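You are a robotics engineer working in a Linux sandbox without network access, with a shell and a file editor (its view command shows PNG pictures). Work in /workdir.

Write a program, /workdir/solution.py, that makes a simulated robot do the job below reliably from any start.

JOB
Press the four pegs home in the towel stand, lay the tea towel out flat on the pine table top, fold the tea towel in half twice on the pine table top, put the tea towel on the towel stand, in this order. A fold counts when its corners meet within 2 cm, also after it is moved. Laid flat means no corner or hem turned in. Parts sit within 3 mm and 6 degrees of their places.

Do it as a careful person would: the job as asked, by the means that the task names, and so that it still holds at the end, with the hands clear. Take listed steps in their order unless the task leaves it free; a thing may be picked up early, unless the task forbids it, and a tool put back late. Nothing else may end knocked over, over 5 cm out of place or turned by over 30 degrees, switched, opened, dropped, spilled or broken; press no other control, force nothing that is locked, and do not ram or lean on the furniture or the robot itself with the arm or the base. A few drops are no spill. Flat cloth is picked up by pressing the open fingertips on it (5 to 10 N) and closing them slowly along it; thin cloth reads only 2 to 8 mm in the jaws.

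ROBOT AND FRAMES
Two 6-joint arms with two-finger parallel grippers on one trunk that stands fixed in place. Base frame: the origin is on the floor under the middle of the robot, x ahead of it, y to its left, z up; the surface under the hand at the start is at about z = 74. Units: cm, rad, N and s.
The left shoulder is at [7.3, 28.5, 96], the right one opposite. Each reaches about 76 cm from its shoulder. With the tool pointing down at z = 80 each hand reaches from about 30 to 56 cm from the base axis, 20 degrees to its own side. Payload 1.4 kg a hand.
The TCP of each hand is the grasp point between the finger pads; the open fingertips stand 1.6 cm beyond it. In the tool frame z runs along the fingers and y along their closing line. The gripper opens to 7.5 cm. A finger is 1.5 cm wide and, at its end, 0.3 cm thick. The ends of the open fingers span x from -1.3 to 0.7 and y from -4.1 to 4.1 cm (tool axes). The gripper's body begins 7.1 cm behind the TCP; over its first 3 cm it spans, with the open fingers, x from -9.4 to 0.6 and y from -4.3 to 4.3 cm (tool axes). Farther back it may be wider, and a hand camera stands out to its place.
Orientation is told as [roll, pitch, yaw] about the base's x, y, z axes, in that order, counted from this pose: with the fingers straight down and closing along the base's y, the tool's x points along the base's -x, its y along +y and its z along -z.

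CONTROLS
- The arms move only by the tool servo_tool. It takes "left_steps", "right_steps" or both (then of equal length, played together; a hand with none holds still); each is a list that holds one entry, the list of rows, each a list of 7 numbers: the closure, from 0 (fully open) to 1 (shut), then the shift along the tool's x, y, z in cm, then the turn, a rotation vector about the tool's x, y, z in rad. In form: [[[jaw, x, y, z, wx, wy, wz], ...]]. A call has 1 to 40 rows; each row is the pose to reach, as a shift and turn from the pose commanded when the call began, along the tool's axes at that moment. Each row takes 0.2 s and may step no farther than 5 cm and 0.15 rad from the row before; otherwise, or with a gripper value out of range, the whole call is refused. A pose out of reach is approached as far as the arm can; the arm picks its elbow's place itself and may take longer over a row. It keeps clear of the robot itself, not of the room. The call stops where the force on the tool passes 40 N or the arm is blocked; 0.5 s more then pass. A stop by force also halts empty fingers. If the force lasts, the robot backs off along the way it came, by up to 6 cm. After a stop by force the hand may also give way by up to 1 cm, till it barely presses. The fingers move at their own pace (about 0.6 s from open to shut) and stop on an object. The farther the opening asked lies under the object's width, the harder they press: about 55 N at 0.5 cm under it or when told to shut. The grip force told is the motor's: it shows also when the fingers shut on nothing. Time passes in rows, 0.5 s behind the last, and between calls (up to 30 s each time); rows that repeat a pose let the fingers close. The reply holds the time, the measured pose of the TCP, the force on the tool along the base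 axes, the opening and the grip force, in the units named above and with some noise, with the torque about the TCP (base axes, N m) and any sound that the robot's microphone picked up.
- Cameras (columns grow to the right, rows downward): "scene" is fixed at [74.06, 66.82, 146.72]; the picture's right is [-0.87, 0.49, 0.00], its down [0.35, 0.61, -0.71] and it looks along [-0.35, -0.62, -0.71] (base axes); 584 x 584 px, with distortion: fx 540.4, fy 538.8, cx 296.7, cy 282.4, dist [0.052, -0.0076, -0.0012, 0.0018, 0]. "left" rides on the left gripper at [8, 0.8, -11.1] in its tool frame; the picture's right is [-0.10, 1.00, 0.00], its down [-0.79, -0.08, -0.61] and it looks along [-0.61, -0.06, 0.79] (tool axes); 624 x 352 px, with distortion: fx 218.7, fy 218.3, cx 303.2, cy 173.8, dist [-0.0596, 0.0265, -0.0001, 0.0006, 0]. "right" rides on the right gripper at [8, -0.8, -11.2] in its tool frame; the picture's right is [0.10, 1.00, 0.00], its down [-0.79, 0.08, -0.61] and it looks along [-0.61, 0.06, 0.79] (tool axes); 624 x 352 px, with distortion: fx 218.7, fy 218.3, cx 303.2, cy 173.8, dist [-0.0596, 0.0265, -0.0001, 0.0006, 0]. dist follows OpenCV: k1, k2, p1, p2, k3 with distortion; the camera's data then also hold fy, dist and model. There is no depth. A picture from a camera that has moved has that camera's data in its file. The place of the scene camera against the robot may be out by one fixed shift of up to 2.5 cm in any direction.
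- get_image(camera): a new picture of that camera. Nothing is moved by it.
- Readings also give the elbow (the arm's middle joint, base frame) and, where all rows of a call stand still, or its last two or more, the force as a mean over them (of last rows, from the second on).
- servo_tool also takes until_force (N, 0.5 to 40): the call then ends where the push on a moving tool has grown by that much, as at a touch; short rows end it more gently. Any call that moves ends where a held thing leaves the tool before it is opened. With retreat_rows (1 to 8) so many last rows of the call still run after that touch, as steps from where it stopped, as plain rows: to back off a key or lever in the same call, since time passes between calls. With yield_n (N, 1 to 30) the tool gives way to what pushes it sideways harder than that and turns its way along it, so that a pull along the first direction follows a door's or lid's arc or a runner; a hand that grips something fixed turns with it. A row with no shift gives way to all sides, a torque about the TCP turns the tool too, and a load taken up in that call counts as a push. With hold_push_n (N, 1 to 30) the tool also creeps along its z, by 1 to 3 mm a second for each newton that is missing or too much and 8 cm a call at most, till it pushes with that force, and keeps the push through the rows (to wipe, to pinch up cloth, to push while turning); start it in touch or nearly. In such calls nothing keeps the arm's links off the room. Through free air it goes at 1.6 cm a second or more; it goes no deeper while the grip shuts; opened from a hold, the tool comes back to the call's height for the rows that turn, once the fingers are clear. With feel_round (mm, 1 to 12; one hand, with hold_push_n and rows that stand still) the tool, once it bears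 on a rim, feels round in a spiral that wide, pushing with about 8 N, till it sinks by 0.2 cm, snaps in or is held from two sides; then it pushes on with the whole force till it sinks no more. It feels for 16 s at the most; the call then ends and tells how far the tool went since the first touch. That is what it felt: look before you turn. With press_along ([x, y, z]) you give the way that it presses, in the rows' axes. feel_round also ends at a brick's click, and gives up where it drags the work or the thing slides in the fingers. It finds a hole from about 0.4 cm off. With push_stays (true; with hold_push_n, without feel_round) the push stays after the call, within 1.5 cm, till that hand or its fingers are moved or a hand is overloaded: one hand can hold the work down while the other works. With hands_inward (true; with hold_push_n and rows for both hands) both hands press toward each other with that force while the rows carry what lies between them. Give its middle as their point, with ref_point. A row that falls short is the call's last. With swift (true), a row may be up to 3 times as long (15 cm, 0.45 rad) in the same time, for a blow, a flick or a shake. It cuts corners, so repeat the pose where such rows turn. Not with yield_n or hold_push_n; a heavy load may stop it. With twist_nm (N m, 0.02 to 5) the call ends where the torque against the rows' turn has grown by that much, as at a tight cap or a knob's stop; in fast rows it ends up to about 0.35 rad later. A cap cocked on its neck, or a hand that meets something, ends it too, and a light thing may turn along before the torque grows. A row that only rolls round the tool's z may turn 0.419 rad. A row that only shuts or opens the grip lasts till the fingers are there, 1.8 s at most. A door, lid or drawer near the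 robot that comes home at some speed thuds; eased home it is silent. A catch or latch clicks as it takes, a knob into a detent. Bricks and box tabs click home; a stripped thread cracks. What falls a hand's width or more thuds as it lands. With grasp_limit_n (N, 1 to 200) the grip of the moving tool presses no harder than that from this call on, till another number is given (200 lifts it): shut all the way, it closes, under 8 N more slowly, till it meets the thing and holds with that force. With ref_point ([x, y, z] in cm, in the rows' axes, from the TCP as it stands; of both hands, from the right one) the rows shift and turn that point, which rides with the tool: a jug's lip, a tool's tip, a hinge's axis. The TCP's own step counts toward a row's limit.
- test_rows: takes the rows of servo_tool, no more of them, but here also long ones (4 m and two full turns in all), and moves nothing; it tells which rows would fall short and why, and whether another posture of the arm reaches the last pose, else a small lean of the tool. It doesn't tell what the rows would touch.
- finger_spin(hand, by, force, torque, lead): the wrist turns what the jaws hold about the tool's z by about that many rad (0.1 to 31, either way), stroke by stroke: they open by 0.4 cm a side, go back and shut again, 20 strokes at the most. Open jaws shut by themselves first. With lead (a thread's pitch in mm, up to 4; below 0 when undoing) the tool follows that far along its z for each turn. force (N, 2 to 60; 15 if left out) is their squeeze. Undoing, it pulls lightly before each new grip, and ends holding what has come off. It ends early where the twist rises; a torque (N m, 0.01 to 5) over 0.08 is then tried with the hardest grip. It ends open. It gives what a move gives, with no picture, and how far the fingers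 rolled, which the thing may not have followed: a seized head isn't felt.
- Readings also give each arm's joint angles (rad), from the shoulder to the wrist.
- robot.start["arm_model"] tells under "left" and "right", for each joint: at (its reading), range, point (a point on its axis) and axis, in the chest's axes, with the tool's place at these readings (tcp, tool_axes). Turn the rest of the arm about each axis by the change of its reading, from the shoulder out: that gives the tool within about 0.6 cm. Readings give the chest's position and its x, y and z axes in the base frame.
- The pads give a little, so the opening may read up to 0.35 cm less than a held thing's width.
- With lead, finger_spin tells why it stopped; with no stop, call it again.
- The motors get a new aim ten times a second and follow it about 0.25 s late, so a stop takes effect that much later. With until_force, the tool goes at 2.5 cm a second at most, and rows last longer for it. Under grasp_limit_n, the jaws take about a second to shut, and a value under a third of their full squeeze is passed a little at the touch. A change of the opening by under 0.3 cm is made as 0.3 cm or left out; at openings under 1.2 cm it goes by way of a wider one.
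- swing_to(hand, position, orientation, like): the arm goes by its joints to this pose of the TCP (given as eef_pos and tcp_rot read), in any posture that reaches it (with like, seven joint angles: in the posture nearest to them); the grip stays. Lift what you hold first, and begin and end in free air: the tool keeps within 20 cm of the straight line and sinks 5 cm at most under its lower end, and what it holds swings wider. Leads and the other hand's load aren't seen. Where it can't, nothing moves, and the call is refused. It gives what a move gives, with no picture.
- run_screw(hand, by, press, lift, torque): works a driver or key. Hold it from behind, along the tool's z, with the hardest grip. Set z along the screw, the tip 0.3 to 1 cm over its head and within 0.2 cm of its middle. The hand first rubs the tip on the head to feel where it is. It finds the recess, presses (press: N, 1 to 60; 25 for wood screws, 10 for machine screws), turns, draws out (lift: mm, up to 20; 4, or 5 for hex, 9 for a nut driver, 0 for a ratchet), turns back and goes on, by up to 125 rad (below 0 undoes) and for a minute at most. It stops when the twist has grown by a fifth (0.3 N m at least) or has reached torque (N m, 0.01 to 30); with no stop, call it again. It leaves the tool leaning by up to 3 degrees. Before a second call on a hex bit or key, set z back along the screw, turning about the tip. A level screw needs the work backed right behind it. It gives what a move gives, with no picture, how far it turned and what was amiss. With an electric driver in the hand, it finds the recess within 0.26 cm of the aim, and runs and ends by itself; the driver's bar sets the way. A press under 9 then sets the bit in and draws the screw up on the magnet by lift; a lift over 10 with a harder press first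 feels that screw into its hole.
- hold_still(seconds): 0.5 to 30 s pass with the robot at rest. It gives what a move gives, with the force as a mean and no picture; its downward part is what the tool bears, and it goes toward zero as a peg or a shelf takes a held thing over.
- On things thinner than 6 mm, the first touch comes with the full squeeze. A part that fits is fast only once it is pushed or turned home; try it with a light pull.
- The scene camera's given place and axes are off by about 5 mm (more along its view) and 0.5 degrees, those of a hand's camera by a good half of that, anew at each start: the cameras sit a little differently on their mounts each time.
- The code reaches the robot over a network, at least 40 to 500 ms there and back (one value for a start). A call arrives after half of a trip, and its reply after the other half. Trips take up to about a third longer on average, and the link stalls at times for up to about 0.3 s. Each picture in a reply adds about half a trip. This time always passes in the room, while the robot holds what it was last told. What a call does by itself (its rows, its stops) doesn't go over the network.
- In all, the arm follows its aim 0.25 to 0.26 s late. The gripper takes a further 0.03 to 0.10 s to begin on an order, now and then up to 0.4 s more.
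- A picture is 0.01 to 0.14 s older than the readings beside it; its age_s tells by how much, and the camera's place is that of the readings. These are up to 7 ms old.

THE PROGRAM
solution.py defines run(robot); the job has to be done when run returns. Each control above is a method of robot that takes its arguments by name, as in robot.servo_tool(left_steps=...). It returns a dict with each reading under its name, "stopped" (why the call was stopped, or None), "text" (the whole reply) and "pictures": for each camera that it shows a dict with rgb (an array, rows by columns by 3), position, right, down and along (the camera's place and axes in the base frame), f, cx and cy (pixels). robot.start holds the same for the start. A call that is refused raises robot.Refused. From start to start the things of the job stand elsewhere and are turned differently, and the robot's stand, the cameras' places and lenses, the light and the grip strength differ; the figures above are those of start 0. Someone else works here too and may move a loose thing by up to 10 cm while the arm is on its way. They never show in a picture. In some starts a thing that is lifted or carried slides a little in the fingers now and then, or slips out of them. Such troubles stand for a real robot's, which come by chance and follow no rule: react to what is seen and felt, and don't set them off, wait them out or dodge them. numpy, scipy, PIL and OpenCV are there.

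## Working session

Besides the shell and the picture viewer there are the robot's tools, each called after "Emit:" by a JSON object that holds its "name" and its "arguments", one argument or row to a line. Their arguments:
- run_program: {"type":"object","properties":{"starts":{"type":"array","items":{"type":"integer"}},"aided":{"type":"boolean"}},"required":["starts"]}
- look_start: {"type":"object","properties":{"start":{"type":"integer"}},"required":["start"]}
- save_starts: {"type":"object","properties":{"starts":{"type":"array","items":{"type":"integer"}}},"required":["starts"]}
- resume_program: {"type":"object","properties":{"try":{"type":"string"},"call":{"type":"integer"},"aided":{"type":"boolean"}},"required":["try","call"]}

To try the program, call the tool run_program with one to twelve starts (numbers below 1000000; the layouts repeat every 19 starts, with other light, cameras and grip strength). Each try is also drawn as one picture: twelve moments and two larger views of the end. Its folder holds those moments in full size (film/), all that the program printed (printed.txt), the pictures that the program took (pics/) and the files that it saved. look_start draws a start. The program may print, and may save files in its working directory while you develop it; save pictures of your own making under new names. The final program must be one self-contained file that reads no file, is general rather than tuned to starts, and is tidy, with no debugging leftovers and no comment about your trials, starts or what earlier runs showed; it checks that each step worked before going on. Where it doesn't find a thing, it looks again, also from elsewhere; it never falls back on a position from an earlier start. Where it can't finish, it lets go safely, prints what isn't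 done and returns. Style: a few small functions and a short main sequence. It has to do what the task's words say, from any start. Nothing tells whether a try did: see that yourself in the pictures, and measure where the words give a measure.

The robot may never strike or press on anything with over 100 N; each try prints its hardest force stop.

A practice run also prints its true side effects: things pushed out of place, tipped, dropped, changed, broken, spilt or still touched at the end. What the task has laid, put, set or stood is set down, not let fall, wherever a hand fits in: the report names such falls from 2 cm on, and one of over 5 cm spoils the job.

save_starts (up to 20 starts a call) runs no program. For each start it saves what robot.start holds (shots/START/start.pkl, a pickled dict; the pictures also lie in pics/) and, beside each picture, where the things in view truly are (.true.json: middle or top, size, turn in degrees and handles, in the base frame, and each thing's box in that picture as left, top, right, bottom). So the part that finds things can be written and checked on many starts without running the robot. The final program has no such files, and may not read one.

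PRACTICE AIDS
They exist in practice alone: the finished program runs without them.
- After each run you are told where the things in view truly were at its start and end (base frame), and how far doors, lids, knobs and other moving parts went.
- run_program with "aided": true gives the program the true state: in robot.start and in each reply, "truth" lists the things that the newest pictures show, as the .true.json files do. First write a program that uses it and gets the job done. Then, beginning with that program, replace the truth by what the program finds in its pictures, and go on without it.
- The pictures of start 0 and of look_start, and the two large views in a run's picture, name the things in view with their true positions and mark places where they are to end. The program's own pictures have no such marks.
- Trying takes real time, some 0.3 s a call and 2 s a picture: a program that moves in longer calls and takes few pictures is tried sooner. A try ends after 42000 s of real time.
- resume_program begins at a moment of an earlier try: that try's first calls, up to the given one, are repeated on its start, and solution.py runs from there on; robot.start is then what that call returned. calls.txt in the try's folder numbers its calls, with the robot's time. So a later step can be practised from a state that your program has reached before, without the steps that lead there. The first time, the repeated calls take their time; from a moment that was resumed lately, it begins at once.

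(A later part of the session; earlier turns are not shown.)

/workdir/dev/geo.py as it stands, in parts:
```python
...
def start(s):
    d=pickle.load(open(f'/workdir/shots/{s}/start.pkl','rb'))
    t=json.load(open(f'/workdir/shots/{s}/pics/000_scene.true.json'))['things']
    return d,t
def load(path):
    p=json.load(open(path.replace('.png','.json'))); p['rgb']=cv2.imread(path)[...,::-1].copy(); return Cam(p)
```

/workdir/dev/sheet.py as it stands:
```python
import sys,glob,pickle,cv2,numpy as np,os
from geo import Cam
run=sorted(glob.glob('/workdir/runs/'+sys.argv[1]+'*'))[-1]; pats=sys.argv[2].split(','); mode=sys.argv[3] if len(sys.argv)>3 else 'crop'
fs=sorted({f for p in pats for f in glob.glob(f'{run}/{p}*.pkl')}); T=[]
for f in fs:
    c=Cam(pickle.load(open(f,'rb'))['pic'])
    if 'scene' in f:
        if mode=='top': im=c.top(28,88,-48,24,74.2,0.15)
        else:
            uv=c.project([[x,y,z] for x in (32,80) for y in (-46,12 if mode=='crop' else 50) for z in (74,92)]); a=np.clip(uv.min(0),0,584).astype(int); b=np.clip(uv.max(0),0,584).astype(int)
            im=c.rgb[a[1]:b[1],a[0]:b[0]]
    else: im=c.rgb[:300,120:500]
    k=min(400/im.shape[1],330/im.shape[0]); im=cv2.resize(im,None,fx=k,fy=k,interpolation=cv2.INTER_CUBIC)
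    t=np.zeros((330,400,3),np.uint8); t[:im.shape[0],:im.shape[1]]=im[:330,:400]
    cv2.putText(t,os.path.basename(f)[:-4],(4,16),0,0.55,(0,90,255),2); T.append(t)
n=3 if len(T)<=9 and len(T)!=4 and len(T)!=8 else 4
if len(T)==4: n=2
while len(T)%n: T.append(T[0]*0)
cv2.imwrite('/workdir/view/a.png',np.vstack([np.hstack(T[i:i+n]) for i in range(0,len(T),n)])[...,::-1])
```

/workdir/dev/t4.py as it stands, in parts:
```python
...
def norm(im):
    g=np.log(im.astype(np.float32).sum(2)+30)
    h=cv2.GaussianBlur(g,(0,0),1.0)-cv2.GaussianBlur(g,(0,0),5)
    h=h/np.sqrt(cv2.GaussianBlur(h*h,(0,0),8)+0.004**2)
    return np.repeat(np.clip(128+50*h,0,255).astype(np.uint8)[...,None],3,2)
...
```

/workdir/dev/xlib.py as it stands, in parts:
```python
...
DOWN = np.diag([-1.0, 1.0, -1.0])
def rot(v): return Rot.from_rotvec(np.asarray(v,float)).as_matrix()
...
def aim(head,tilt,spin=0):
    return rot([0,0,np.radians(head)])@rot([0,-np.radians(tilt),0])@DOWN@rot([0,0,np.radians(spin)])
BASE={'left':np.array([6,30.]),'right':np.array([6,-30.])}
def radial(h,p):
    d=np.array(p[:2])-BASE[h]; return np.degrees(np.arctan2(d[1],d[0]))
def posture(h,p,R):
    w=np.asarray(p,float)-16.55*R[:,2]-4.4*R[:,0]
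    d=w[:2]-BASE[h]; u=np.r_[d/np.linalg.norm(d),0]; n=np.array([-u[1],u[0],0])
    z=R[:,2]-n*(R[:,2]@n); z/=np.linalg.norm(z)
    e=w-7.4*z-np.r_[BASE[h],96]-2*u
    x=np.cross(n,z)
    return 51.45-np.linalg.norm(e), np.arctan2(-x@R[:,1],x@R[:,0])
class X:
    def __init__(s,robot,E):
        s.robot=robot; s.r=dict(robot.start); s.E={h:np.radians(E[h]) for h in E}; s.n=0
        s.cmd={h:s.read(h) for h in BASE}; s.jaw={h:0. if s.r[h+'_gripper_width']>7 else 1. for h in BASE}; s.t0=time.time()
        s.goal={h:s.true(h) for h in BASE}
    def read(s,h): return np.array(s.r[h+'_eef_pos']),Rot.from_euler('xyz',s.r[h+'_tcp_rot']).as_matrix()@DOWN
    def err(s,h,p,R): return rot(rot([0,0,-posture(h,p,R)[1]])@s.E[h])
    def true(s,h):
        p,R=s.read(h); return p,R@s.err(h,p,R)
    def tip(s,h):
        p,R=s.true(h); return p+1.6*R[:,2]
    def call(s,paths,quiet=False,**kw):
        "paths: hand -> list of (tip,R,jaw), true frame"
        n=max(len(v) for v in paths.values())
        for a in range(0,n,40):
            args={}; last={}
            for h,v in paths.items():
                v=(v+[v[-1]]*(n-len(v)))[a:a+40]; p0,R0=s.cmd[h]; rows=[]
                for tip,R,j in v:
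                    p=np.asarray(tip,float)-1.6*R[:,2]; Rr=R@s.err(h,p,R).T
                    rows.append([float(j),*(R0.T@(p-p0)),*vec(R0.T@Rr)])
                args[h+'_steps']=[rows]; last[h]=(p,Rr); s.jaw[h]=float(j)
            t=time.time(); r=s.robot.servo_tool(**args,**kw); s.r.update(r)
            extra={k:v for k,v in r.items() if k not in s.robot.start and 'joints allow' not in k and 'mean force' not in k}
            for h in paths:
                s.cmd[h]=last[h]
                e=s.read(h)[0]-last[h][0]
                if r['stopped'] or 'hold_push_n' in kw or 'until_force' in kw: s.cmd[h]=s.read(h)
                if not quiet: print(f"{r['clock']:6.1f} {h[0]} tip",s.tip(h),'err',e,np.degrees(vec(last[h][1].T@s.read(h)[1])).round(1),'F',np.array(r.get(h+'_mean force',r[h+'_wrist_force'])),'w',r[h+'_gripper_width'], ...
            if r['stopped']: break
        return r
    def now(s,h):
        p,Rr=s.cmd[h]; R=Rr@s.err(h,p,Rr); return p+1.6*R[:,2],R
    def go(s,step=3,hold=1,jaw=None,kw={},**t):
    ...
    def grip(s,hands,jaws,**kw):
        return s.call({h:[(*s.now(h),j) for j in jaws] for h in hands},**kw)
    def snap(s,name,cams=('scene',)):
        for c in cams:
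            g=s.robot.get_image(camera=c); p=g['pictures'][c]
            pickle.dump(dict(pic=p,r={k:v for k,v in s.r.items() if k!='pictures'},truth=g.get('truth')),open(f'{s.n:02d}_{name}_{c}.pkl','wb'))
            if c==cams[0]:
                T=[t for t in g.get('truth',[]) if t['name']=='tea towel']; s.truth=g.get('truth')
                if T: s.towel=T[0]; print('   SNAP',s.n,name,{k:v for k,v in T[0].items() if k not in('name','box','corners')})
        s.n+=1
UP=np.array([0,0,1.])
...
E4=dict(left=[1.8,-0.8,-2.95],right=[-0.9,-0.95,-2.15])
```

View /workdir/start0/pics/000_scene.png

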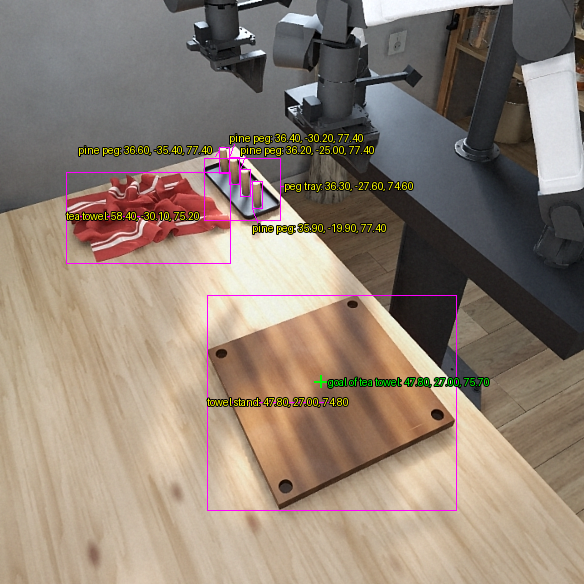

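```bash
cd /workdir; cat shots/0/pics/000_scene.true.json | python3 -c "
import json,sys
d=json.load(sys.stdin)
for k,v in d.items():
    if k!='things': print(k,v)
for t in d['things']: print(json.dumps(t)[:900])
"; ls runs/008_start4; cat runs/008_start4/printed.txt | cut -c1-260; cat runs/008_start4/calls.txt | cut -c1-120
```

```text
time_s 0.0
{"name": "towel stand", "centre": [47.8, 27.0, 74.8], "size": [28.0, 28.0, 1.7], "yaw": -93.0, "tilt": 0, "foot_top_z": [74.0, 75.7], "box": [207, 295, 456, 510]}
{"name": "pine peg", "centre": [35.9, -19.9, 77.4], "size": [1.8, 1.8, 6.0], "yaw": -88.0, "tilt": 0, "foot_top_z": [74.4, 80.4], "box": [252, 181, 262, 208]}
{"name": "pine peg", "centre": [36.2, -25.0, 77.4], "size": [1.8, 1.8, 6.0], "yaw": -88.0, "tilt": 0, "foot_top_z": [74.4, 80.4], "box": [240, 169, 250, 196]}
{"name": "pine peg", "centre": [36.4, -30.2, 77.4], "size": [1.8, 1.8, 6.0], "yaw": -88.0, "tilt": 0, "foot_top_z": [74.4, 80.4], "box": [229, 157, 239, 184]}
{"name": "pine peg", "centre": [36.6, -35.4, 77.4], "size": [1.8, 1.8, 6.0], "yaw": -88.0, "tilt": 0, "foot_top_z": [74.4, 80.4], "box": [219, 147, 229, 173]}
{"name": "tea towel", "centre": [58.4, -30.1, 75.2], "corners": [[71.2, -42.8, 74.1], [70.9, -19.5, 74.1], [44.1, -16.2, 74.1], [46.0, -40.5, 74.1]], "top_z": 78.5, "own_corners": [[44.1, -16.2, 74.1], [46.0, -40.5, 74.1], [71.2, -42.8, 74.1], [70.9, -19.5, 74.1]], "lies_open": 0.48, "box": [66, 172, 230, 263]}
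{"name": "pine table top", "top": [69.5, 40.0, 74.0], "size": [168.0, 79.0], "yaw": -90.0}
{"name": "towel stand", "top": [47.8, 27.0, 75.7], "size": [27.0, 27.0], "yaw": -93.0}
{"name": "peg tray", "centre": [36.3, -27.6, 74.6], "size": [22.0, 9.0, 1.2], "yaw": -88.0, "tilt": 0, "foot_top_z": [74.0, 75.2], "box": [204, 158, 280, 220]}
00_press_left.pkl
00_press_right.pkl
01_lift_left.pkl
01_lift_right.pkl
02_hang_left.pkl
02_hang_right.pkl
02_hang_scene.pkl
03_laid_left.pkl
03_laid_right.pkl
03_laid_scene.pkl
04_off_scene.pkl
calls.txt
film
film.png
pics
printed.txt
solution.py
   3.4 l tip [41.93 -7.8  90.1 ] err [-0.07  0.2   0.1 ] [-0.1 -0.  -0.4] F [-2.2  1.3 -1. ] w 3.34 0.0   [2s]
   3.4 r tip [ 46.93 -39.36  88.08] err [-0.26  0.04  0.08] [-0.2  0.2  0.1] F [-2.4  0.3 -0.2] w 3.34 0.1   [2s]
   5.5 l tip [ 45.27 -16.94  77.5 ] err [0.08 0.06 0.5 ] [ 0.2 -0.2 -0. ] F [-5.7  7.   0.3] w 3.34 0.2   [1s]
   5.5 r tip [ 47.46 -39.37  77.21] err [0.26 0.03 0.21] [-0.1  0.2 -0. ] F [-0.6  0.5  1.3] w 3.34 0.0   [1s]
   6.9 l tip [ 45.37 -17.13  74.58] err [ 0.18 -0.12  1.77] [ 0.3 -0.5 -0. ] F [-2.2  3.9  6.7] w 3.36 0.6   [2s]
   6.9 r tip [ 47.69 -39.49  74.02] err [ 0.47 -0.08  1.22] [ 0.7  0.2 -0. ] F [-1.4  0.4  4.9] w 3.34 0.2   [2s]
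   SNAP 0 press {'centre': [58.4, -30.1, 75.2], 'top_z': 78.5, 'own_corners': [[44.2, -16.0, 74.1], [46.3, -40.5, 74.1], [71.2, -42.8, 74.1], [70.9, -19.5, 74.1]], 'lies_open': 0.48}
  18.4 l tip [ 45.31 -17.39  74.6 ] err [ 0.11 -0.37  1.78] [ 0.3 -1.  -0.1] F [-3.62  4.41  5.14] w 0.15 52.2   [43s]
  18.4 r tip [ 48.25 -39.56  74.08] err [ 1.   -0.15  1.28] [ 1.8  0.5 -0.2] F [0.3  0.08 4.36] w 0.25 17.2   [43s]
  20.1 l tip [ 45.04 -16.87  78.3 ] err [-0.14  0.13 -0.7 ] [ 0.7  0.3 -0.2] F [-1.3  3.  -1.1] w 0.15 52.2   [9s]
  20.1 r tip [ 46.9  -39.41  78.42] err [-0.28 -0.01 -0.58] [-0.6  0.1  0.1] F [ 0.4  0.1 -2.1] w 0.25 17.5   [9s]
   SNAP 1 lift {'centre': [58.0, -30.1, 75.4], 'top_z': 79.6, 'own_corners': [[44.4, -15.3, 77.8], [47.1, -40.3, 78.3], [71.2, -42.8, 74.1], [70.9, -19.5, 74.1]], 'lies_open': 0.5}
  22.7 l tip [47.53 -9.59 91.37] err [-0.45 -0.09 -0.62] [ 0.7 -0.  -0.2] F [ 5.5 -5.9  1.8] w 0.15 52.5   [11s]
  22.7 r tip [ 47.99 -36.47  91.69] err [ 0.01  0.03 -0.3 ] [-0.6  0.2 -0.1] F [-5.6  1.9 -2.3] w 0.25 17.3   [11s]
  26.1 l tip [ 46.02  -3.66 114.32] err [ 0.04 -0.41 -0.66] [ 0.8 -0.3 -0.2] F [ 0.46 -0.6  -0.41] w 0.15 51.5   [16s]
  26.1 r tip [ 45.64 -34.47 114.31] err [-0.33  0.26 -0.67] [-1.4 -0.7  0.3] F [ 1.3   0.15 -0.03] w 0.25 16.8   [16s]
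   SNAP 2 hang {'centre': [45.9, -21.3, 96.6], 'top_z': 115.7, 'own_corners': [[45.5, -2.7, 113.9], [45.6, -35.2, 114.7], [44.5, -38.8, 78.0], [45.8, -5.1, 77.0]], 'lies_open': 0.09}
  29.9 l tip [44.96 -3.38 75.01] err [ 0.44 -0.11 -0.01] [-0.8 -0.9  0.3] F [ 5.2 -3.9 -1.6] w 0.15 51.5   [17s]
  29.9 r tip [ 44.57 -34.02  75.23] err [0.06 0.69 0.22] [ 0.3 -1.4 -0.3] F [-2.3  1.3  1.3] w 0.25 17.8   [17s]
   SNAP 3 laid {'centre': [61.5, -20.8, 74.4], 'top_z': 76.7, 'own_corners': [[44.5, -2.0, 74.9], [44.8, -34.7, 75.1], [69.4, -38.4, 74.1], [69.0, -4.5, 74.1]], 'lies_open': 0.8}
  31.5 l tip [44.53 -3.25 74.95] err [ 0.03  0.01 -0.06] [ 0.  -0.3  0.3] F [-1.1  0.1 -2.6] w 3.04 0.1   [3s]
  31.5 r tip [ 44.46 -34.27  75.1 ] err [-0.04  0.46  0.1 ] [ 0.  -0.6 -0.2] F [-1.9  0.8 -0.2] w 3.04 0.1   [3s]
  33.8 l tip [41.99 -0.96 87.6 ] err [ 0.01  0.03 -0.39] [ 0.6  0.1 -0.2] F [-0.9  0.3 -1.2] w 3.04 0.1   [2s]
  33.8 r tip [ 42.01 -37.01  87.71] err [ 0.02 -0.02 -0.29] [-0.6 -0.3  0.2] F [ 0.1  0.5 -0.4] w 3.04 0.1   [2s]
   SNAP 4 off {'centre': [61.5, -20.9, 74.2], 'top_z': 75.8, 'own_corners': [[43.2, -3.0, 74.6], [42.7, -36.0, 74.1], [69.4, -38.4, 74.1], [69.0, -4.5, 74.1]], 'lies_open': 0.82}
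1 3.4 s servo_tool
2 5.5 s servo_tool
3 6.9 s servo_tool
4 7.0 s get_image
5 7.2 s get_image
6 18.4 s servo_tool
7 20.1 s servo_tool
8 20.2 s get_image
9 20.4 s get_image
10 22.7 s servo_tool
11 26.1 s servo_tool
12 26.3 s get_image
13 26.4 s get_image
14 26.6 s get_image
15 29.9 s servo_tool
16 30.1 s get_image
17 30.2 s get_image
18 30.4 s get_image
19 31.5 s servo_tool
20 33.8 s servo_tool
21 33.9 s get_image
```

```bash
cd /workdir
cat > dev/x4.py <<'E'
def things(x,name): return [t for t in x.truth if t['name']==name and 'centre' in t]
def tipof(p,R): return np.array(p,float)+1.6*R[:,2]
def resync(x,h,tip,R):
    p=np.array(tip)-1.6*R[:,2]; Rr=R@x.err(h,p,R).T
    r=x.robot.swing_to(hand=h,position=list(p),orientation=list(Rot.from_matrix(Rr@DOWN).as_euler('xyz')),like=x.r[h+'_joint angles']); x.r.update(r)
    x.cmd[h]=(p,Rr); print(f"{r['clock']:6.1f} swing",h,x.read(h)[0]-p)
def settle(x,h,tip,R,n=2):
    c=np.array(tip,float)
    for i in range(n):
        e=np.array(tip)-x.tip(h)
        if np.linalg.norm(e)<0.1: break
        c=x.now(h)[0]+e; x.go(**{h:(c,R)})
def run(robot):
    x=X(robot,E4); x.snap('start')
    S=things(x,'towel stand')[0]; Q=rot([0,0,np.radians(S['yaw'])])
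    H=[np.array([*S['centre'][:2],75.7])+Q@np.array([a,b,0]) for a in(-12.25,12.25) for b in(-12.25,12.25)]
    H.sort(key=lambda p:-np.linalg.norm(p[:2]-BASE['left']))
    P=sorted([np.array(t['centre']) for t in things(x,'pine peg')],key=lambda p:-p[1])
    print(H,P)
    relay=np.array([39,-3,74.])
    x.go(left=([32,22,95],aim(-15,10)),jaw=0.4,step=4)
    for k,(hole,peg) in enumerate(zip(H,P)):
        R=aim(radial('right',peg),5); g=tipof([*peg[:2],79.2],R)
        x.go(right=(g+7*UP,R),jaw=0.5,step=4); x.snap('rabove',('right',))
        x.go(right=(g+0.3*UP,R),step=2); x.snap('rat',('right',))
        x.grip(['right'],[1]); z0=x.tip('right')[2]
        R=aim(radial('right',relay),5); g2=tipof([*relay[:2],79.2],R); g2[2]=z0-0.4
        x.go(right=[(g+8*UP,aim(radial('right',peg),5)),(g2+8*UP,R),(g2+2*UP,R)],step=4); x.snap('rheld',('right',))
        x.go(right=(g2-0.7*UP,R),step=1); x.grip(['right'],[0.5])
        x.go(right=(g2+7*UP,R),step=2); x.snap('rput',('right',))
        x.go(right=([33,-25,92],aim(10,5)),step=4); x.snap('relay')
        p=min([np.array(t['centre']) for t in things(x,'pine peg')],key=lambda p:np.linalg.norm(p-relay)); print('peg at',p)
        tilt=next(t for t in range(10,50,2) if posture('left',hole+7*UP,aim(radial('left',hole),t))[0]>1.5); print('tilt',tilt)
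        R=aim(radial('left',p),tilt); g=tipof([*p[:2],78.7],R)
        x.go(left=(g+6*UP,R),jaw=0.4,step=4); x.snap('labove',('left',))
        x.go(left=(g+0.3*UP,R),step=2); x.snap('lat',('left',))
        x.grip(['left'],[1]); z0=x.read('left')[0][2]-74
        R2=aim(radial('left',hole),tilt); g2=tipof(hole+z0*UP,R2)
        x.go(left=[(g+8*UP,R),(g2+5*UP-2*np.r_[np.cos(np.radians(radial('left',hole))),np.sin(np.radians(radial('left',hole))),0],R2)],step=4); x.snap('lheld',('left',))
        x.go(left=(g2+1.2*UP,R2),step=2); settle(x,'left',g2+0.7*UP,R2); x.snap('lover',('left',))
        r=x.grip(['left'],[1]*5,hold_push_n=25,feel_round=5,press_along=list(-x.read('left')[1].T@UP)); print(r['text'][:600])
        x.snap('lin',('left','scene')); print([ (t['centre'],t['tilt']) for t in things(x,'pine peg')],hole,things(x,'towel stand')[0]['centre'])
        x.grip(['left'],[0.4])
        t,Rn=x.now('left'); x.go(left=(t+5*UP-2*Rn[:,2],Rn),step=2); x.snap('lout',('left',))
        resync(x,'left',[32,22,95],aim(-15,10))
    x.snap('end'); print([ (t['centre'],t['tilt']) for t in things(x,'pine peg')])
E
cat dev/xlib.py dev/x4.py > solution.py
```

```text
(no output)
```

Emit:
{"name": "run_program", "arguments": {
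  "starts": [4],
  "aided": true
}}

```text
start 4: the program ran to its end; ended at 202 s after 125 calls; force stops 0; side effects: ts peg3 on the floor; picture: runs/010_start4/film.png
truly, at the start (base frame, cm): towel stand middle [52.1, 24.2, 74.8], turned -116.0 degrees; pine peg middle [36.4, -20.9, 77.4], turned -86.0 degrees; pine peg middle [36.8, -26.1, 77.4], turned -86.0 degrees; pine peg middle [37.2, -31.3, 77.4], turned -86.0 degrees; pine peg middle [37.5, -36.5, 77.4], turned -86.0 degrees; tea towel middle [58.4, -30.1, 75.2], its own corners [[44.1, -16.2, 74.1], [46.0, -40.5, 74.1], [71.2, -42.8, 74.1], [70.9, -19.5, 74.1]], 48% lying open; pine table top top [69.5, 40.0, 74.0], turned -90.0 degrees; towel stand top [52.1, 24.2, 75.7], turned -116.0 degrees; peg tray middle [37.0, -28.7, 74.6], turned -86.0 degrees
truly, at the end (base frame, cm): towel stand middle [52.2, 24.1, 74.8], turned -116.0 degrees; pine peg middle [69.9, 30.1, 78.7], turned -14.0 degrees; pine peg middle [55.8, 8.7, 76.6], turned -113.0 degrees; pine peg middle [47.4, 40.7, 78.7], turned 16.0 degrees; pine peg middle [28.1, 8.0, 0.9], turned -124.0 degrees; tea towel middle [58.4, -30.1, 75.2], its own corners [[44.1, -16.2, 74.1], [46.0, -40.5, 74.1], [71.2, -42.8, 74.1], [70.9, -19.5, 74.1]], 48% lying open; pine table top top [69.5, 40.0, 74.0], turned -90.0 degrees; towel stand top [52.2, 24.1, 75.7], turned -116.0 degrees; peg tray middle [37.0, -28.7, 74.6], turned -86.0 degrees
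 -0.02] [-0.3  0.3 -0.1] F [-3.5  2.2 -0.6] w 1.66 52.4   [3s]
   SNAP 41 lheld {'centre': [58.4, -30.1, 75.2], 'top_z': 78.5, 'own_corners': [[44.1, -16.2, 74.1], [46.0, -40.5, 74.1], [71.2, -42.8, 74.1], [70.9, -19.5, 74.1]], 'lies_open': 0.48}
 178.2 l tip [35.84 18.67 80.48] err [-0.14  0.2   0.04] [-0.3  0.3 -0.1] F [-2.3  0.6  0.5] w 1.66 52.2   [2s]
 179.3 l tip [36.02 18.51 79.94] err [-0.1   0.25  0.04] [-0.3  0.3 -0. ] F [-0.8  0.9 -0.1] w 1.66 52.1   [1s]
   SNAP 42 lover {'centre': [58.4, -30.1, 75.2], 'top_z': 78.5, 'own_corners': [[44.1, -16.2, 74.1], [46.0, -40.5, 74.1], [71.2, -42.8, 74.1], [70.9, -19.5, 74.1]], 'lies_open': 0.48}
 197.5 l tip [36.13 18.13 78.94] err [-0.06 -0.15 -0.98] [-2.2 -1.8  0.2] F [-1.53  0.63 10.49] w 1.66 52.1  {'the left tool went since the first touch': [-0.16, -0.15, -0.01]} [36s]
clock: 197.5
left_eef_pos: [35.8, 18.2, 80.5]
left_tcp_rot: [0.079, -0.192, -0.424]
left_wrist_force: [1.6, -0.4, 11.5]
left_mean force: [-1.53, 0.63, 10.49]
left_wrist_torque: [0.02, -0.04, 0.07]
left_gripper_width: 1.66
left_finger_force: 52.1
left_joint angles: [0.419, 0.386, 0.0, 2.091, 0.471, 1.648, -0.005]
left_elbow: [16.91, 25.22, 120.5]
right_eef_pos: [32.99, -25.07, 93.45]
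right_tcp_rot: [-0.016, -0.07, 0.135]
right_wrist_force: [0.8, 0.5, -1.2]
right_mean force: [1.06, 0.35, 0.03]
right_wrist_torque: [-0.03, -0.03, -0.02]
right_gripper_width: 3.74
right_finger_force: 0.0
right_joint
   SNAP 43 lin {'centre': [58.4, -30.1, 75.2], 'top_z': 78.5, 'own_corners': [[44.1, -16.2, 74.1], [46.0, -40.5, 74.1], [71.2, -42.8, 74.1], [70.9, -19.5, 74.1]], 'lies_open': 0.48}
[([69.9, 30.1, 78.7], 0), ([55.8, 8.7, 76.6], 89), ([47.4, 40.7, 78.7], 0), ([36.1, 18.2, 78.7], 3)] [35.72 18.56 75.7 ] [52.2, 24.1, 74.8]
 198.9 l tip [35.05 17.98 77.94] err [-1.03 -0.13 -0.99] [ 1.6  1.4 -0. ] F [-1.5  1.   2.6] w 4.45 0.1   [1s]
 200.5 l tip [34.59 18.26 84.06] err [-1.05  0.06 -1.81] [ 1.6  2.4 -0.1] F [-3.   0.7 -3.4] w 4.45 0.1  {'heard': 'thud'} [1s]
   SNAP 44 lout {'centre': [58.4, -30.1, 75.2], 'top_z': 78.5, 'own_corners': [[44.1, -16.2, 74.1], [46.0, -40.5, 74.1], [71.2, -42.8, 74.1], [70.9, -19.5, 74.1]], 'lies_open': 0.48}
 201.7 swing left [0.14 0.03 0.07]
   SNAP 45 end {'centre': [58.4, -30.1, 75.2], 'top_z': 78.5, 'own_corners': [[44.1, -16.2, 74.1], [46.0, -40.5, 74.1], [71.2, -42.8, 74.1], [70.9, -19.5, 74.1]], 'lies_open': 0.48}
[([69.9, 30.1, 78.7], 0), ([55.8, 8.7, 76.6], 89), ([47.4, 40.7, 78.7], 0), ([28.1, 8.0, 0.9], 90)]
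```

```bash
cd /workdir; sed -i 's/if T: s.towel=T\[0\]; print(.*$/if T: s.towel=T[0]\n                if T and s.verbose: print("   SNAP",s.n,name,{k:v for k,v in T[0].items() if k not in("name","box","corners")})/; s/^class X:/class X:\n    verbose=False/' dev/xlib.py; grep -v SNAP runs/010_start4/printed.txt | grep -v '^\(left\|right\)_\|^clock' | cut -c1-250 | head -60; grep -v SNAP runs/010_start4/printed.txt | grep -A0 'first touch\|^\[(' | cut -c1-330; cd dev; python3 sheet.py 010 '01_,02_,03_,04_,06_,07_,08_,09_,10_lin_left'
```

```text
[array([68.48, 29.84, 75.7 ]), array([57.74,  7.82, 75.7 ]), array([46.46, 40.58, 75.7 ]), array([35.72, 18.56, 75.7 ])] [array([ 36.4, -20.9,  77.4]), array([ 36.8, -26.1,  77.4]), array([ 37.2, -31.3,  77.4]), array([ 37.5, -36.5,  77.4])]
   2.0 l tip [31.91 22.03 94.88] err [-0.09  0.02 -0.12] [-0.4  0.2 -0.1] F [ 1.7 -1.4  0.1] w 4.49 0.0   [1s]
   3.8 r tip [ 36.52 -20.87  84.9 ] err [-0.02 -0.02  0.29] [-0.2 -0.4 -0.3] F [ 1.2 -0.4  0.6] w 3.8 0.1   [1s]
   5.6 r tip [ 36.59 -20.79  78.25] err [0.05 0.06 0.34] [-0.2 -0.2 -0.2] F [0.  0.4 0.8] w 3.8 0.0   [1s]
   6.9 r tip [ 36.48 -20.82  78.19] err [-0.05  0.03  0.28] [-0.2  0.  -0.2] F [-1.6 -0.4  0.8] w 1.64 52.1   [1s]
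   9.5 r tip [39.39 -2.7  80.02] err [0.28 0.21 0.23] [-0.1 -0.2  0.1] F [-7.  -5.2  0. ] w 1.64 51.9   [3s]
  11.1 r tip [39.2  -2.74 77.99] err [0.09 0.17 0.9 ] [-0.1 -0.2  0.1] F [-0.4  0.2  4.6] w 1.64 52.2   [2s]
  12.2 r tip [39.15 -2.85 77.6 ] err [0.04 0.06 0.51] [-0.1 -0.   0.1] F [0.3 0.8 1.5] w 3.74 0.0   [1s]
  13.8 r tip [39.   -2.97 84.54] err [-0.09 -0.05 -0.24] [-0.1  0.6 -0. ] F [-0.7  0.3 -1.1] w 3.74 0.1   [1s]
  16.2 r tip [ 33.08 -24.81  92.07] err [0.09 0.19 0.07] [0.1 0.1 0. ] F [-0.4  1.1 -0.5] w 3.74 0.0   [1s]
peg at [39.2 -2.9 77. ]
tilt 38
  18.8 l tip [39.96 -3.38 83.56] err [0.06 0.21 0.12] [-0.1  0.2 -0.5] F [-2.3  1.7  1.9] w 4.49 0.2   [1s]
  20.4 l tip [40.22 -3.56 77.99] err [0.31 0.03 0.25] [-0.2 -0.2 -0.4] F [-1.4 -0.6  0.7] w 4.49 0.1   [1s]
  22.0 l tip [40.18 -3.6  77.99] err [ 0.27 -0.    0.24] [-0.2 -0.3 -0.3] F [0.6 0.  2.1] w 1.64 52.3   [1s]
  25.4 l tip [67.37 29.83 84.88] err [-0.1  -0.01  0.2 ] [ 0.2 -0.1  0.2] F [-7.4 -0.2 -1.2] w 1.64 52.3   [4s]
  27.1 l tip [69.16 30.03 80.94] err [-0.3   0.2   0.06] [0.2 0.2 0.2] F [-15.3  -1.1   0.1] w 1.64 51.4   [2s]
  28.1 l tip [69.59 29.8  80.41] err [-0.18  0.16  0.09] [ 0.2 -0.   0.2] F [-15.9   1.1  -0.2] w 1.64 52.4   [1s]
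  29.1 l tip [69.61 29.79 80.46] err [-0.04  0.12  0.17] [ 0.2 -0.1  0.2] F [-2.8 -0.2  0.5] w 1.64 52.3   [1s]
  48.3 l tip [70.25 29.49 79.39] err [ 0.32 -0.22 -1.19] [ -1.8 -14.6  -0.8] F [-0.01  0.02  8.46] w 1.64 52.2  {'the left tool went since the first touch': [-0.05, -0.06, -0.09]} [23s]
[([69.5, 30.1, 78.7], 7), ([36.8, -26.1, 77.4], 0), ([37.2, -31.3, 77.4], 0), ([37.5, -36.5, 77.4], 0)] [68.48 29.84 75.7 ] [52.1, 24.2, 74.8]
  50.1 l tip [67.76 28.95 75.93] err [-2.38 -0.52 -3.33] [1.  6.5 0.5] F [2.3 0.5 3.2] w 4.54 0.1   [1s]
  51.7 l tip [64.16 29.02 78.11] err [-4.2  -0.41 -7.2 ] [ 1.4 15.1  0.8] F [ 7.7 -0.2 -1.6] w 4.54 0.1   [1s]
  53.3 swing left [ 0.03 -0.01 -0.08]
  54.8 r tip [ 37.06 -26.07  84.67] err [0.12 0.02 0.06] [ 0.2 -0.2  0.1] F [-1.1  0.2  0.3] w 3.74 0.0   [1s]
  56.6 r tip [ 36.92 -26.11  78.26] err [-0.03 -0.02  0.35] [ 0.2 -0.3 -0. ] F [0.4 0.1 0.9] w 3.74 0.0   [1s]
  57.8 r tip [ 36.84 -26.14  78.15] err [-0.1  -0.06  0.24] [0.1 0.  0.1] F [-0.8  0.3  1. ] w 1.66 52.3   [1s]
  60.6 r tip [39.1  -2.5  80.38] err [-0.01  0.41  0.63] [-0.1 -0.1  0.2] F [1.6 1.2 1.5] w 1.66 51.5   [3s]
  62.3 r tip [39.05 -2.52 78.02] err [-0.06  0.38  0.97] [-0.1 -0.2  0.2] F [-0.4  0.3  3.7] w 1.66 52.7   [2s]
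  63.4 r tip [38.97 -2.69 77.41] err [-0.13  0.22  0.36] [-0.1 -0.  -0.2] F [-1.7 -1.4  1. ] w 3.76 0.1   [1s]
  65.0 r tip [39.1  -2.82 84.32] err [ 0.01  0.1  -0.42] [-0.2  0.7 -0.1] F [-0.7 -0.7 -0.2] w 3.76 0.1   [1s]
  67.5 r tip [ 33.31 -24.96  91.92] err [ 0.31  0.04 -0.08] [ 0.2 -0.2 -0.2] F [2.6 0.9 0.4] w 3.76 0.2   [1s]
peg at [39.  -2.6 77. ]
tilt 24
  70.1 l tip [39.26 -2.95 83.36] err [-0.2   0.1   0.12] [-0.1  0.2 -0.2] F [-2.9  2.3 -0.4] w 4.54 0.0   [1s]
  71.7 l tip [39.59 -3.17 77.86] err [ 0.12 -0.11  0.32] [-0.1 -0.2 -0.1] F [0.  0.5 0.9] w 4.54 0.2   [1s]
  73.2 l tip [39.56 -3.18 77.76] err [ 0.09 -0.12  0.22] [-0.1 -0.3  0. ] F [-0.9  0.4  0.9] w 1.64 52.5   [1s]
  75.9 l tip [56.57  8.28 84.57] err [ 0.07 -0.07  0.11] [ 0.2 -0.1  0.3] F [-3.7  1.7 -0.1] w 1.64 51.5   [3s]
  77.5 l tip [57.94  7.64 80.89] err [-0.39  0.08  0.23] [0.2 0.3 0.2] F [-3.1  1.5 -0.8] w 1.64 51.7   [2s]
  78.5 l tip [58.37  7.54 80.07] err [-0.36  0.06  0.14] [0.2 0.3 0.2] F [-10.2   3.8  -0.3] w 1.64 51.8   [1s]
  79.6 l tip [58.55  7.53 80.22] err [-0.16  0.03  0.19] [0.1 0.  0.1] F [-3.5  1.  -0.6] w 1.64 52.5   [2s]
  98.3 l tip [58.83  7.12 79.21] err [ 0.08 -0.37 -0.84] [-0.3 -1.6  0.1] F [-3.27  1.31  9.73] w 1.64 51.7  {'the left tool went since the first touch': [0.18, -0.1, -0.01]} [25s]
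[([69.9, 30.1, 78.7], 0), ([58.3, 7.7, 78.7], 1), ([37.2, -31.3, 77.4], 0), ([37.5, -36.5, 77.4], 0)] [57.74  7.82 75.7 ] [52.1, 24.1, 74.8]
 100.1 l tip [58.41  6.95 76.56] err [-0.41 -0.18 -2.64] [-0.   0.8  0.2] F [-5.8  3.   2.3] w 4.54 0.0   [1s]
 101.7 l tip [57.45  7.21 81.42] err [-0.53 -0.26 -4.57] [0.2 2.  0.2] F [ 0.8  0.8 -1.1] w 4.54 0.0   [1s]
 103.5 swing left [ 0.08 -0.03 -0.15]
 104.9 r tip [ 37.44 -31.37  84.65] err [ 0.09 -0.06  0.04] [ 0.1 -0.3  0. ] F [-4.8  0.4 -0.6] w 3.76 0.0   [1s]
 106.7 r tip [ 37.47 -31.32  78.06] err [ 0.12 -0.01  0.15] [ 0.1 -0.3  0. ] F [-0.3 -0.7  0.9] w 3.76 0.0   [1s]
 108.0 r tip [ 37.4  -31.33  77.99] err [ 0.06 -0.02  0.08] [0.1 0.  0. ] F [-1.6  0.5  1.2] w 1.66 52.3   [1s]
 111.2 r tip [39.25 -2.43 79.92] err [0.14 0.47 0.33] [-0.1 -0.3  0. ] F [3.4 3.7 0.6] w 1.66 52.3   [3s]
 112.8 r tip [39.23 -2.42 77.8 ] err [0.12 0.48 0.91] [-0.1 -0.3  0. ] F [0.4 0.  4.1] w 1.66 52.3   [2s]
 113.9 r tip [39.1  -2.64 77.55] err [-0.01  0.27  0.66] [-0.1 -0.2  0.1] F [-0.3 -0.2  1. ] w 3.76 0.0   [1s]
 115.5 r tip [39.16 -2.86 84.2 ] err [ 0.07  0.06 -0.38] [-0.1  0.6  0.1] F [ 1.2 -0.4 -1.3] w 3.76 0.1   [1s]
 118.0 r tip [ 33.27 -25.05  91.92] err [ 0.27 -0.05 -0.08] [0.2 0.1 0.2] F [1.8 0.4 0.4] w 3.76 0.1   [1s]
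peg at [39.  -2.6 77. ]
tilt 10
 120.6 l tip [39.28 -2.62 83.33] err [0.07 0.18 0.2 ] [-0.2 -0.3 -0.1] F [-3.9  4.  -0.5] w 4.54 0.1   [2s]
 122.2 l tip [39.26 -2.76 77.78] err [0.05 0.04 0.35] [-0.1 -0.4 -0.1] F [ 0.2 -0.9  1.1] w 4.54 0.1   [1s]
 123.7 l tip [39.26 -2.69 77.68] err [0.05 0.11 0.25] [-0.2 -0.2 -0.2] F [-0.2 -0.4  1.3] w 1.68 51.7   [1s]
 127.2 l tip [44.74 40.02 84.66] err [-0.06 -0.13  0.28] [-0.2 -0.5 -0.1] F [-0.8 -0.2 -0.4] w 1.68 52.1   [4s]
  48.3 l tip [70.25 29.49 79.39] err [ 0.32 -0.22 -1.19] [ -1.8 -14.6  -0.8] F [-0.01  0.02  8.46] w 1.64 52.2  {'the left tool went since the first touch': [-0.05, -0.06, -0.09]} [23s]
--
[([69.5, 30.1, 78.7], 7), ([36.8, -26.1, 77.4], 0), ([37.2, -31.3, 77.4], 0), ([37.5, -36.5, 77.4], 0)] [68.48 29.84 75.7 ] [52.1, 24.2, 74.8]
--
  98.3 l tip [58.83  7.12 79.21] err [ 0.08 -0.37 -0.84] [-0.3 -1.6  0.1] F [-3.27  1.31  9.73] w 1.64 51.7  {'the left tool went since the first touch': [0.18, -0.1, -0.01]} [25s]
--
[([69.9, 30.1, 78.7], 0), ([58.3, 7.7, 78.7], 1), ([37.2, -31.3, 77.4], 0), ([37.5, -36.5, 77.4], 0)] [57.74  7.82 75.7 ] [52.1, 24.1, 74.8]
--
 148.3 l tip [46.92 40.52 78.92] err [-0.02 -0.35 -0.95] [-1.3 -2.9 -0. ] F [-1.49 -0.56 10.12] w 1.68 52.4  {'the left tool went since the first touch': [-0.12, -0.16, -0.02]} [30s]
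--
[([69.9, 30.1, 78.7], 0), ([55.8, 8.7, 76.6], 89), ([47.2, 40.7, 78.7], 3), ([37.5, -36.5, 77.4], 0)] [46.46 40.58 75.7 ] [52.1, 24.1, 74.8]
--
 197.5 l tip [36.13 18.13 78.94] err [-0.06 -0.15 -0.98] [-2.2 -1.8  0.2] F [-1.53  0.63 10.49] w 1.66 52.1  {'the left tool went since the first touch': [-0.16, -0.15, -0.01]} [36s]
--
[([69.9, 30.1, 78.7], 0), ([55.8, 8.7, 76.6], 89), ([47.4, 40.7, 78.7], 0), ([36.1, 18.2, 78.7], 3)] [35.72 18.56 75.7 ] [52.2, 24.1, 74.8]
--
[([69.9, 30.1, 78.7], 0), ([55.8, 8.7, 76.6], 89), ([47.4, 40.7, 78.7], 0), ([28.1, 8.0, 0.9], 90)]
```

View /workdir/view/a.png

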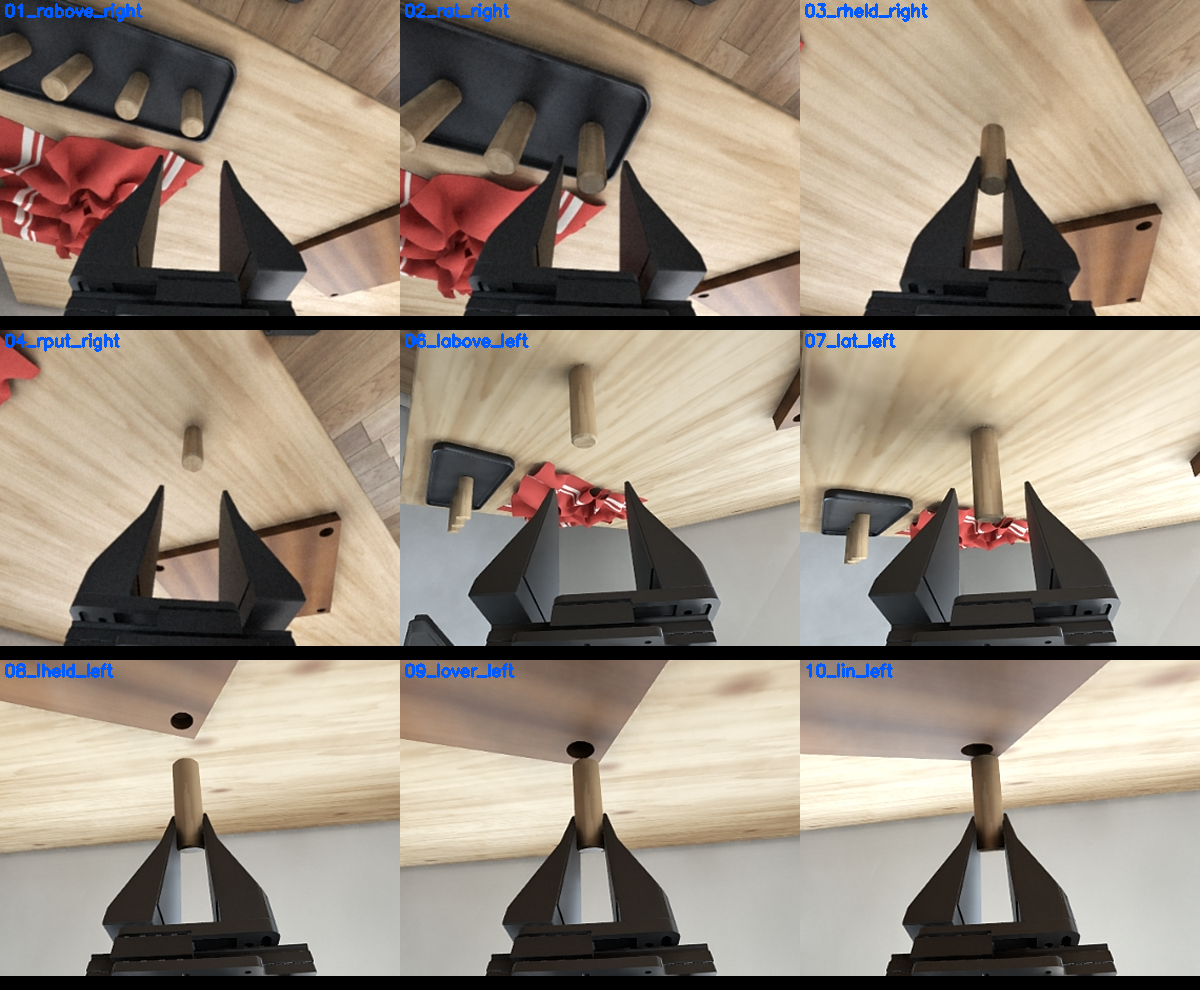

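```bash
cd /workdir
python3 - <<'E'
s=open('/workdir/dev/xlib.py').read()
s=s.replace("s.goal={h:s.true(h) for h in BASE}","s.log=[]")
s=s.replace("                s.cmd[h]=last[h]\n","                s.cmd[h]=last[h]; s.log.append((h,last[h],{k:v for k,v in r.items() if k not in('text','pictures','truth')})); pickle.dump((s.robot.start.get('arm_model'),s.log),open('log.pk','wb'))\n")
open('/workdir/dev/xlib.py','w').write(s)
E
cat > dev/x5.py <<'E'
def run(robot):
    x=X(robot,E4)
    for h,spots in (('left',[((63,28,75.7),36),((50,22,75.7),15),((42,22,75.7),5)]),('right',[((42,-5,74),5),((56,-3,74),33)])):
        for p,t in spots:
            p=np.array(p); R=aim(radial(h,p),t)
            x.go(**{h:(p+6*UP,R)},jaw=1,step=4)
            for d in (1,-1,-2,-4,-2,1):
                x.go(**{h:(p+d*UP,R)},hold=3)
            x.go(**{h:(p+6*UP,R)},hold=3)
            for w in np.r_[np.eye(3),-np.eye(3)][[0,3,1,4,2,5]]:
                x.go(**{h:(p+6*UP+1.5*w,R@rot(0.15*w[[1,2,0]]))},hold=3)
        x.go(**{h:([32,BASE[h][1],95],aim(0,5))},step=4)
E
cat dev/xlib.py dev/x5.py > solution.py
```

```text
(no output)
```

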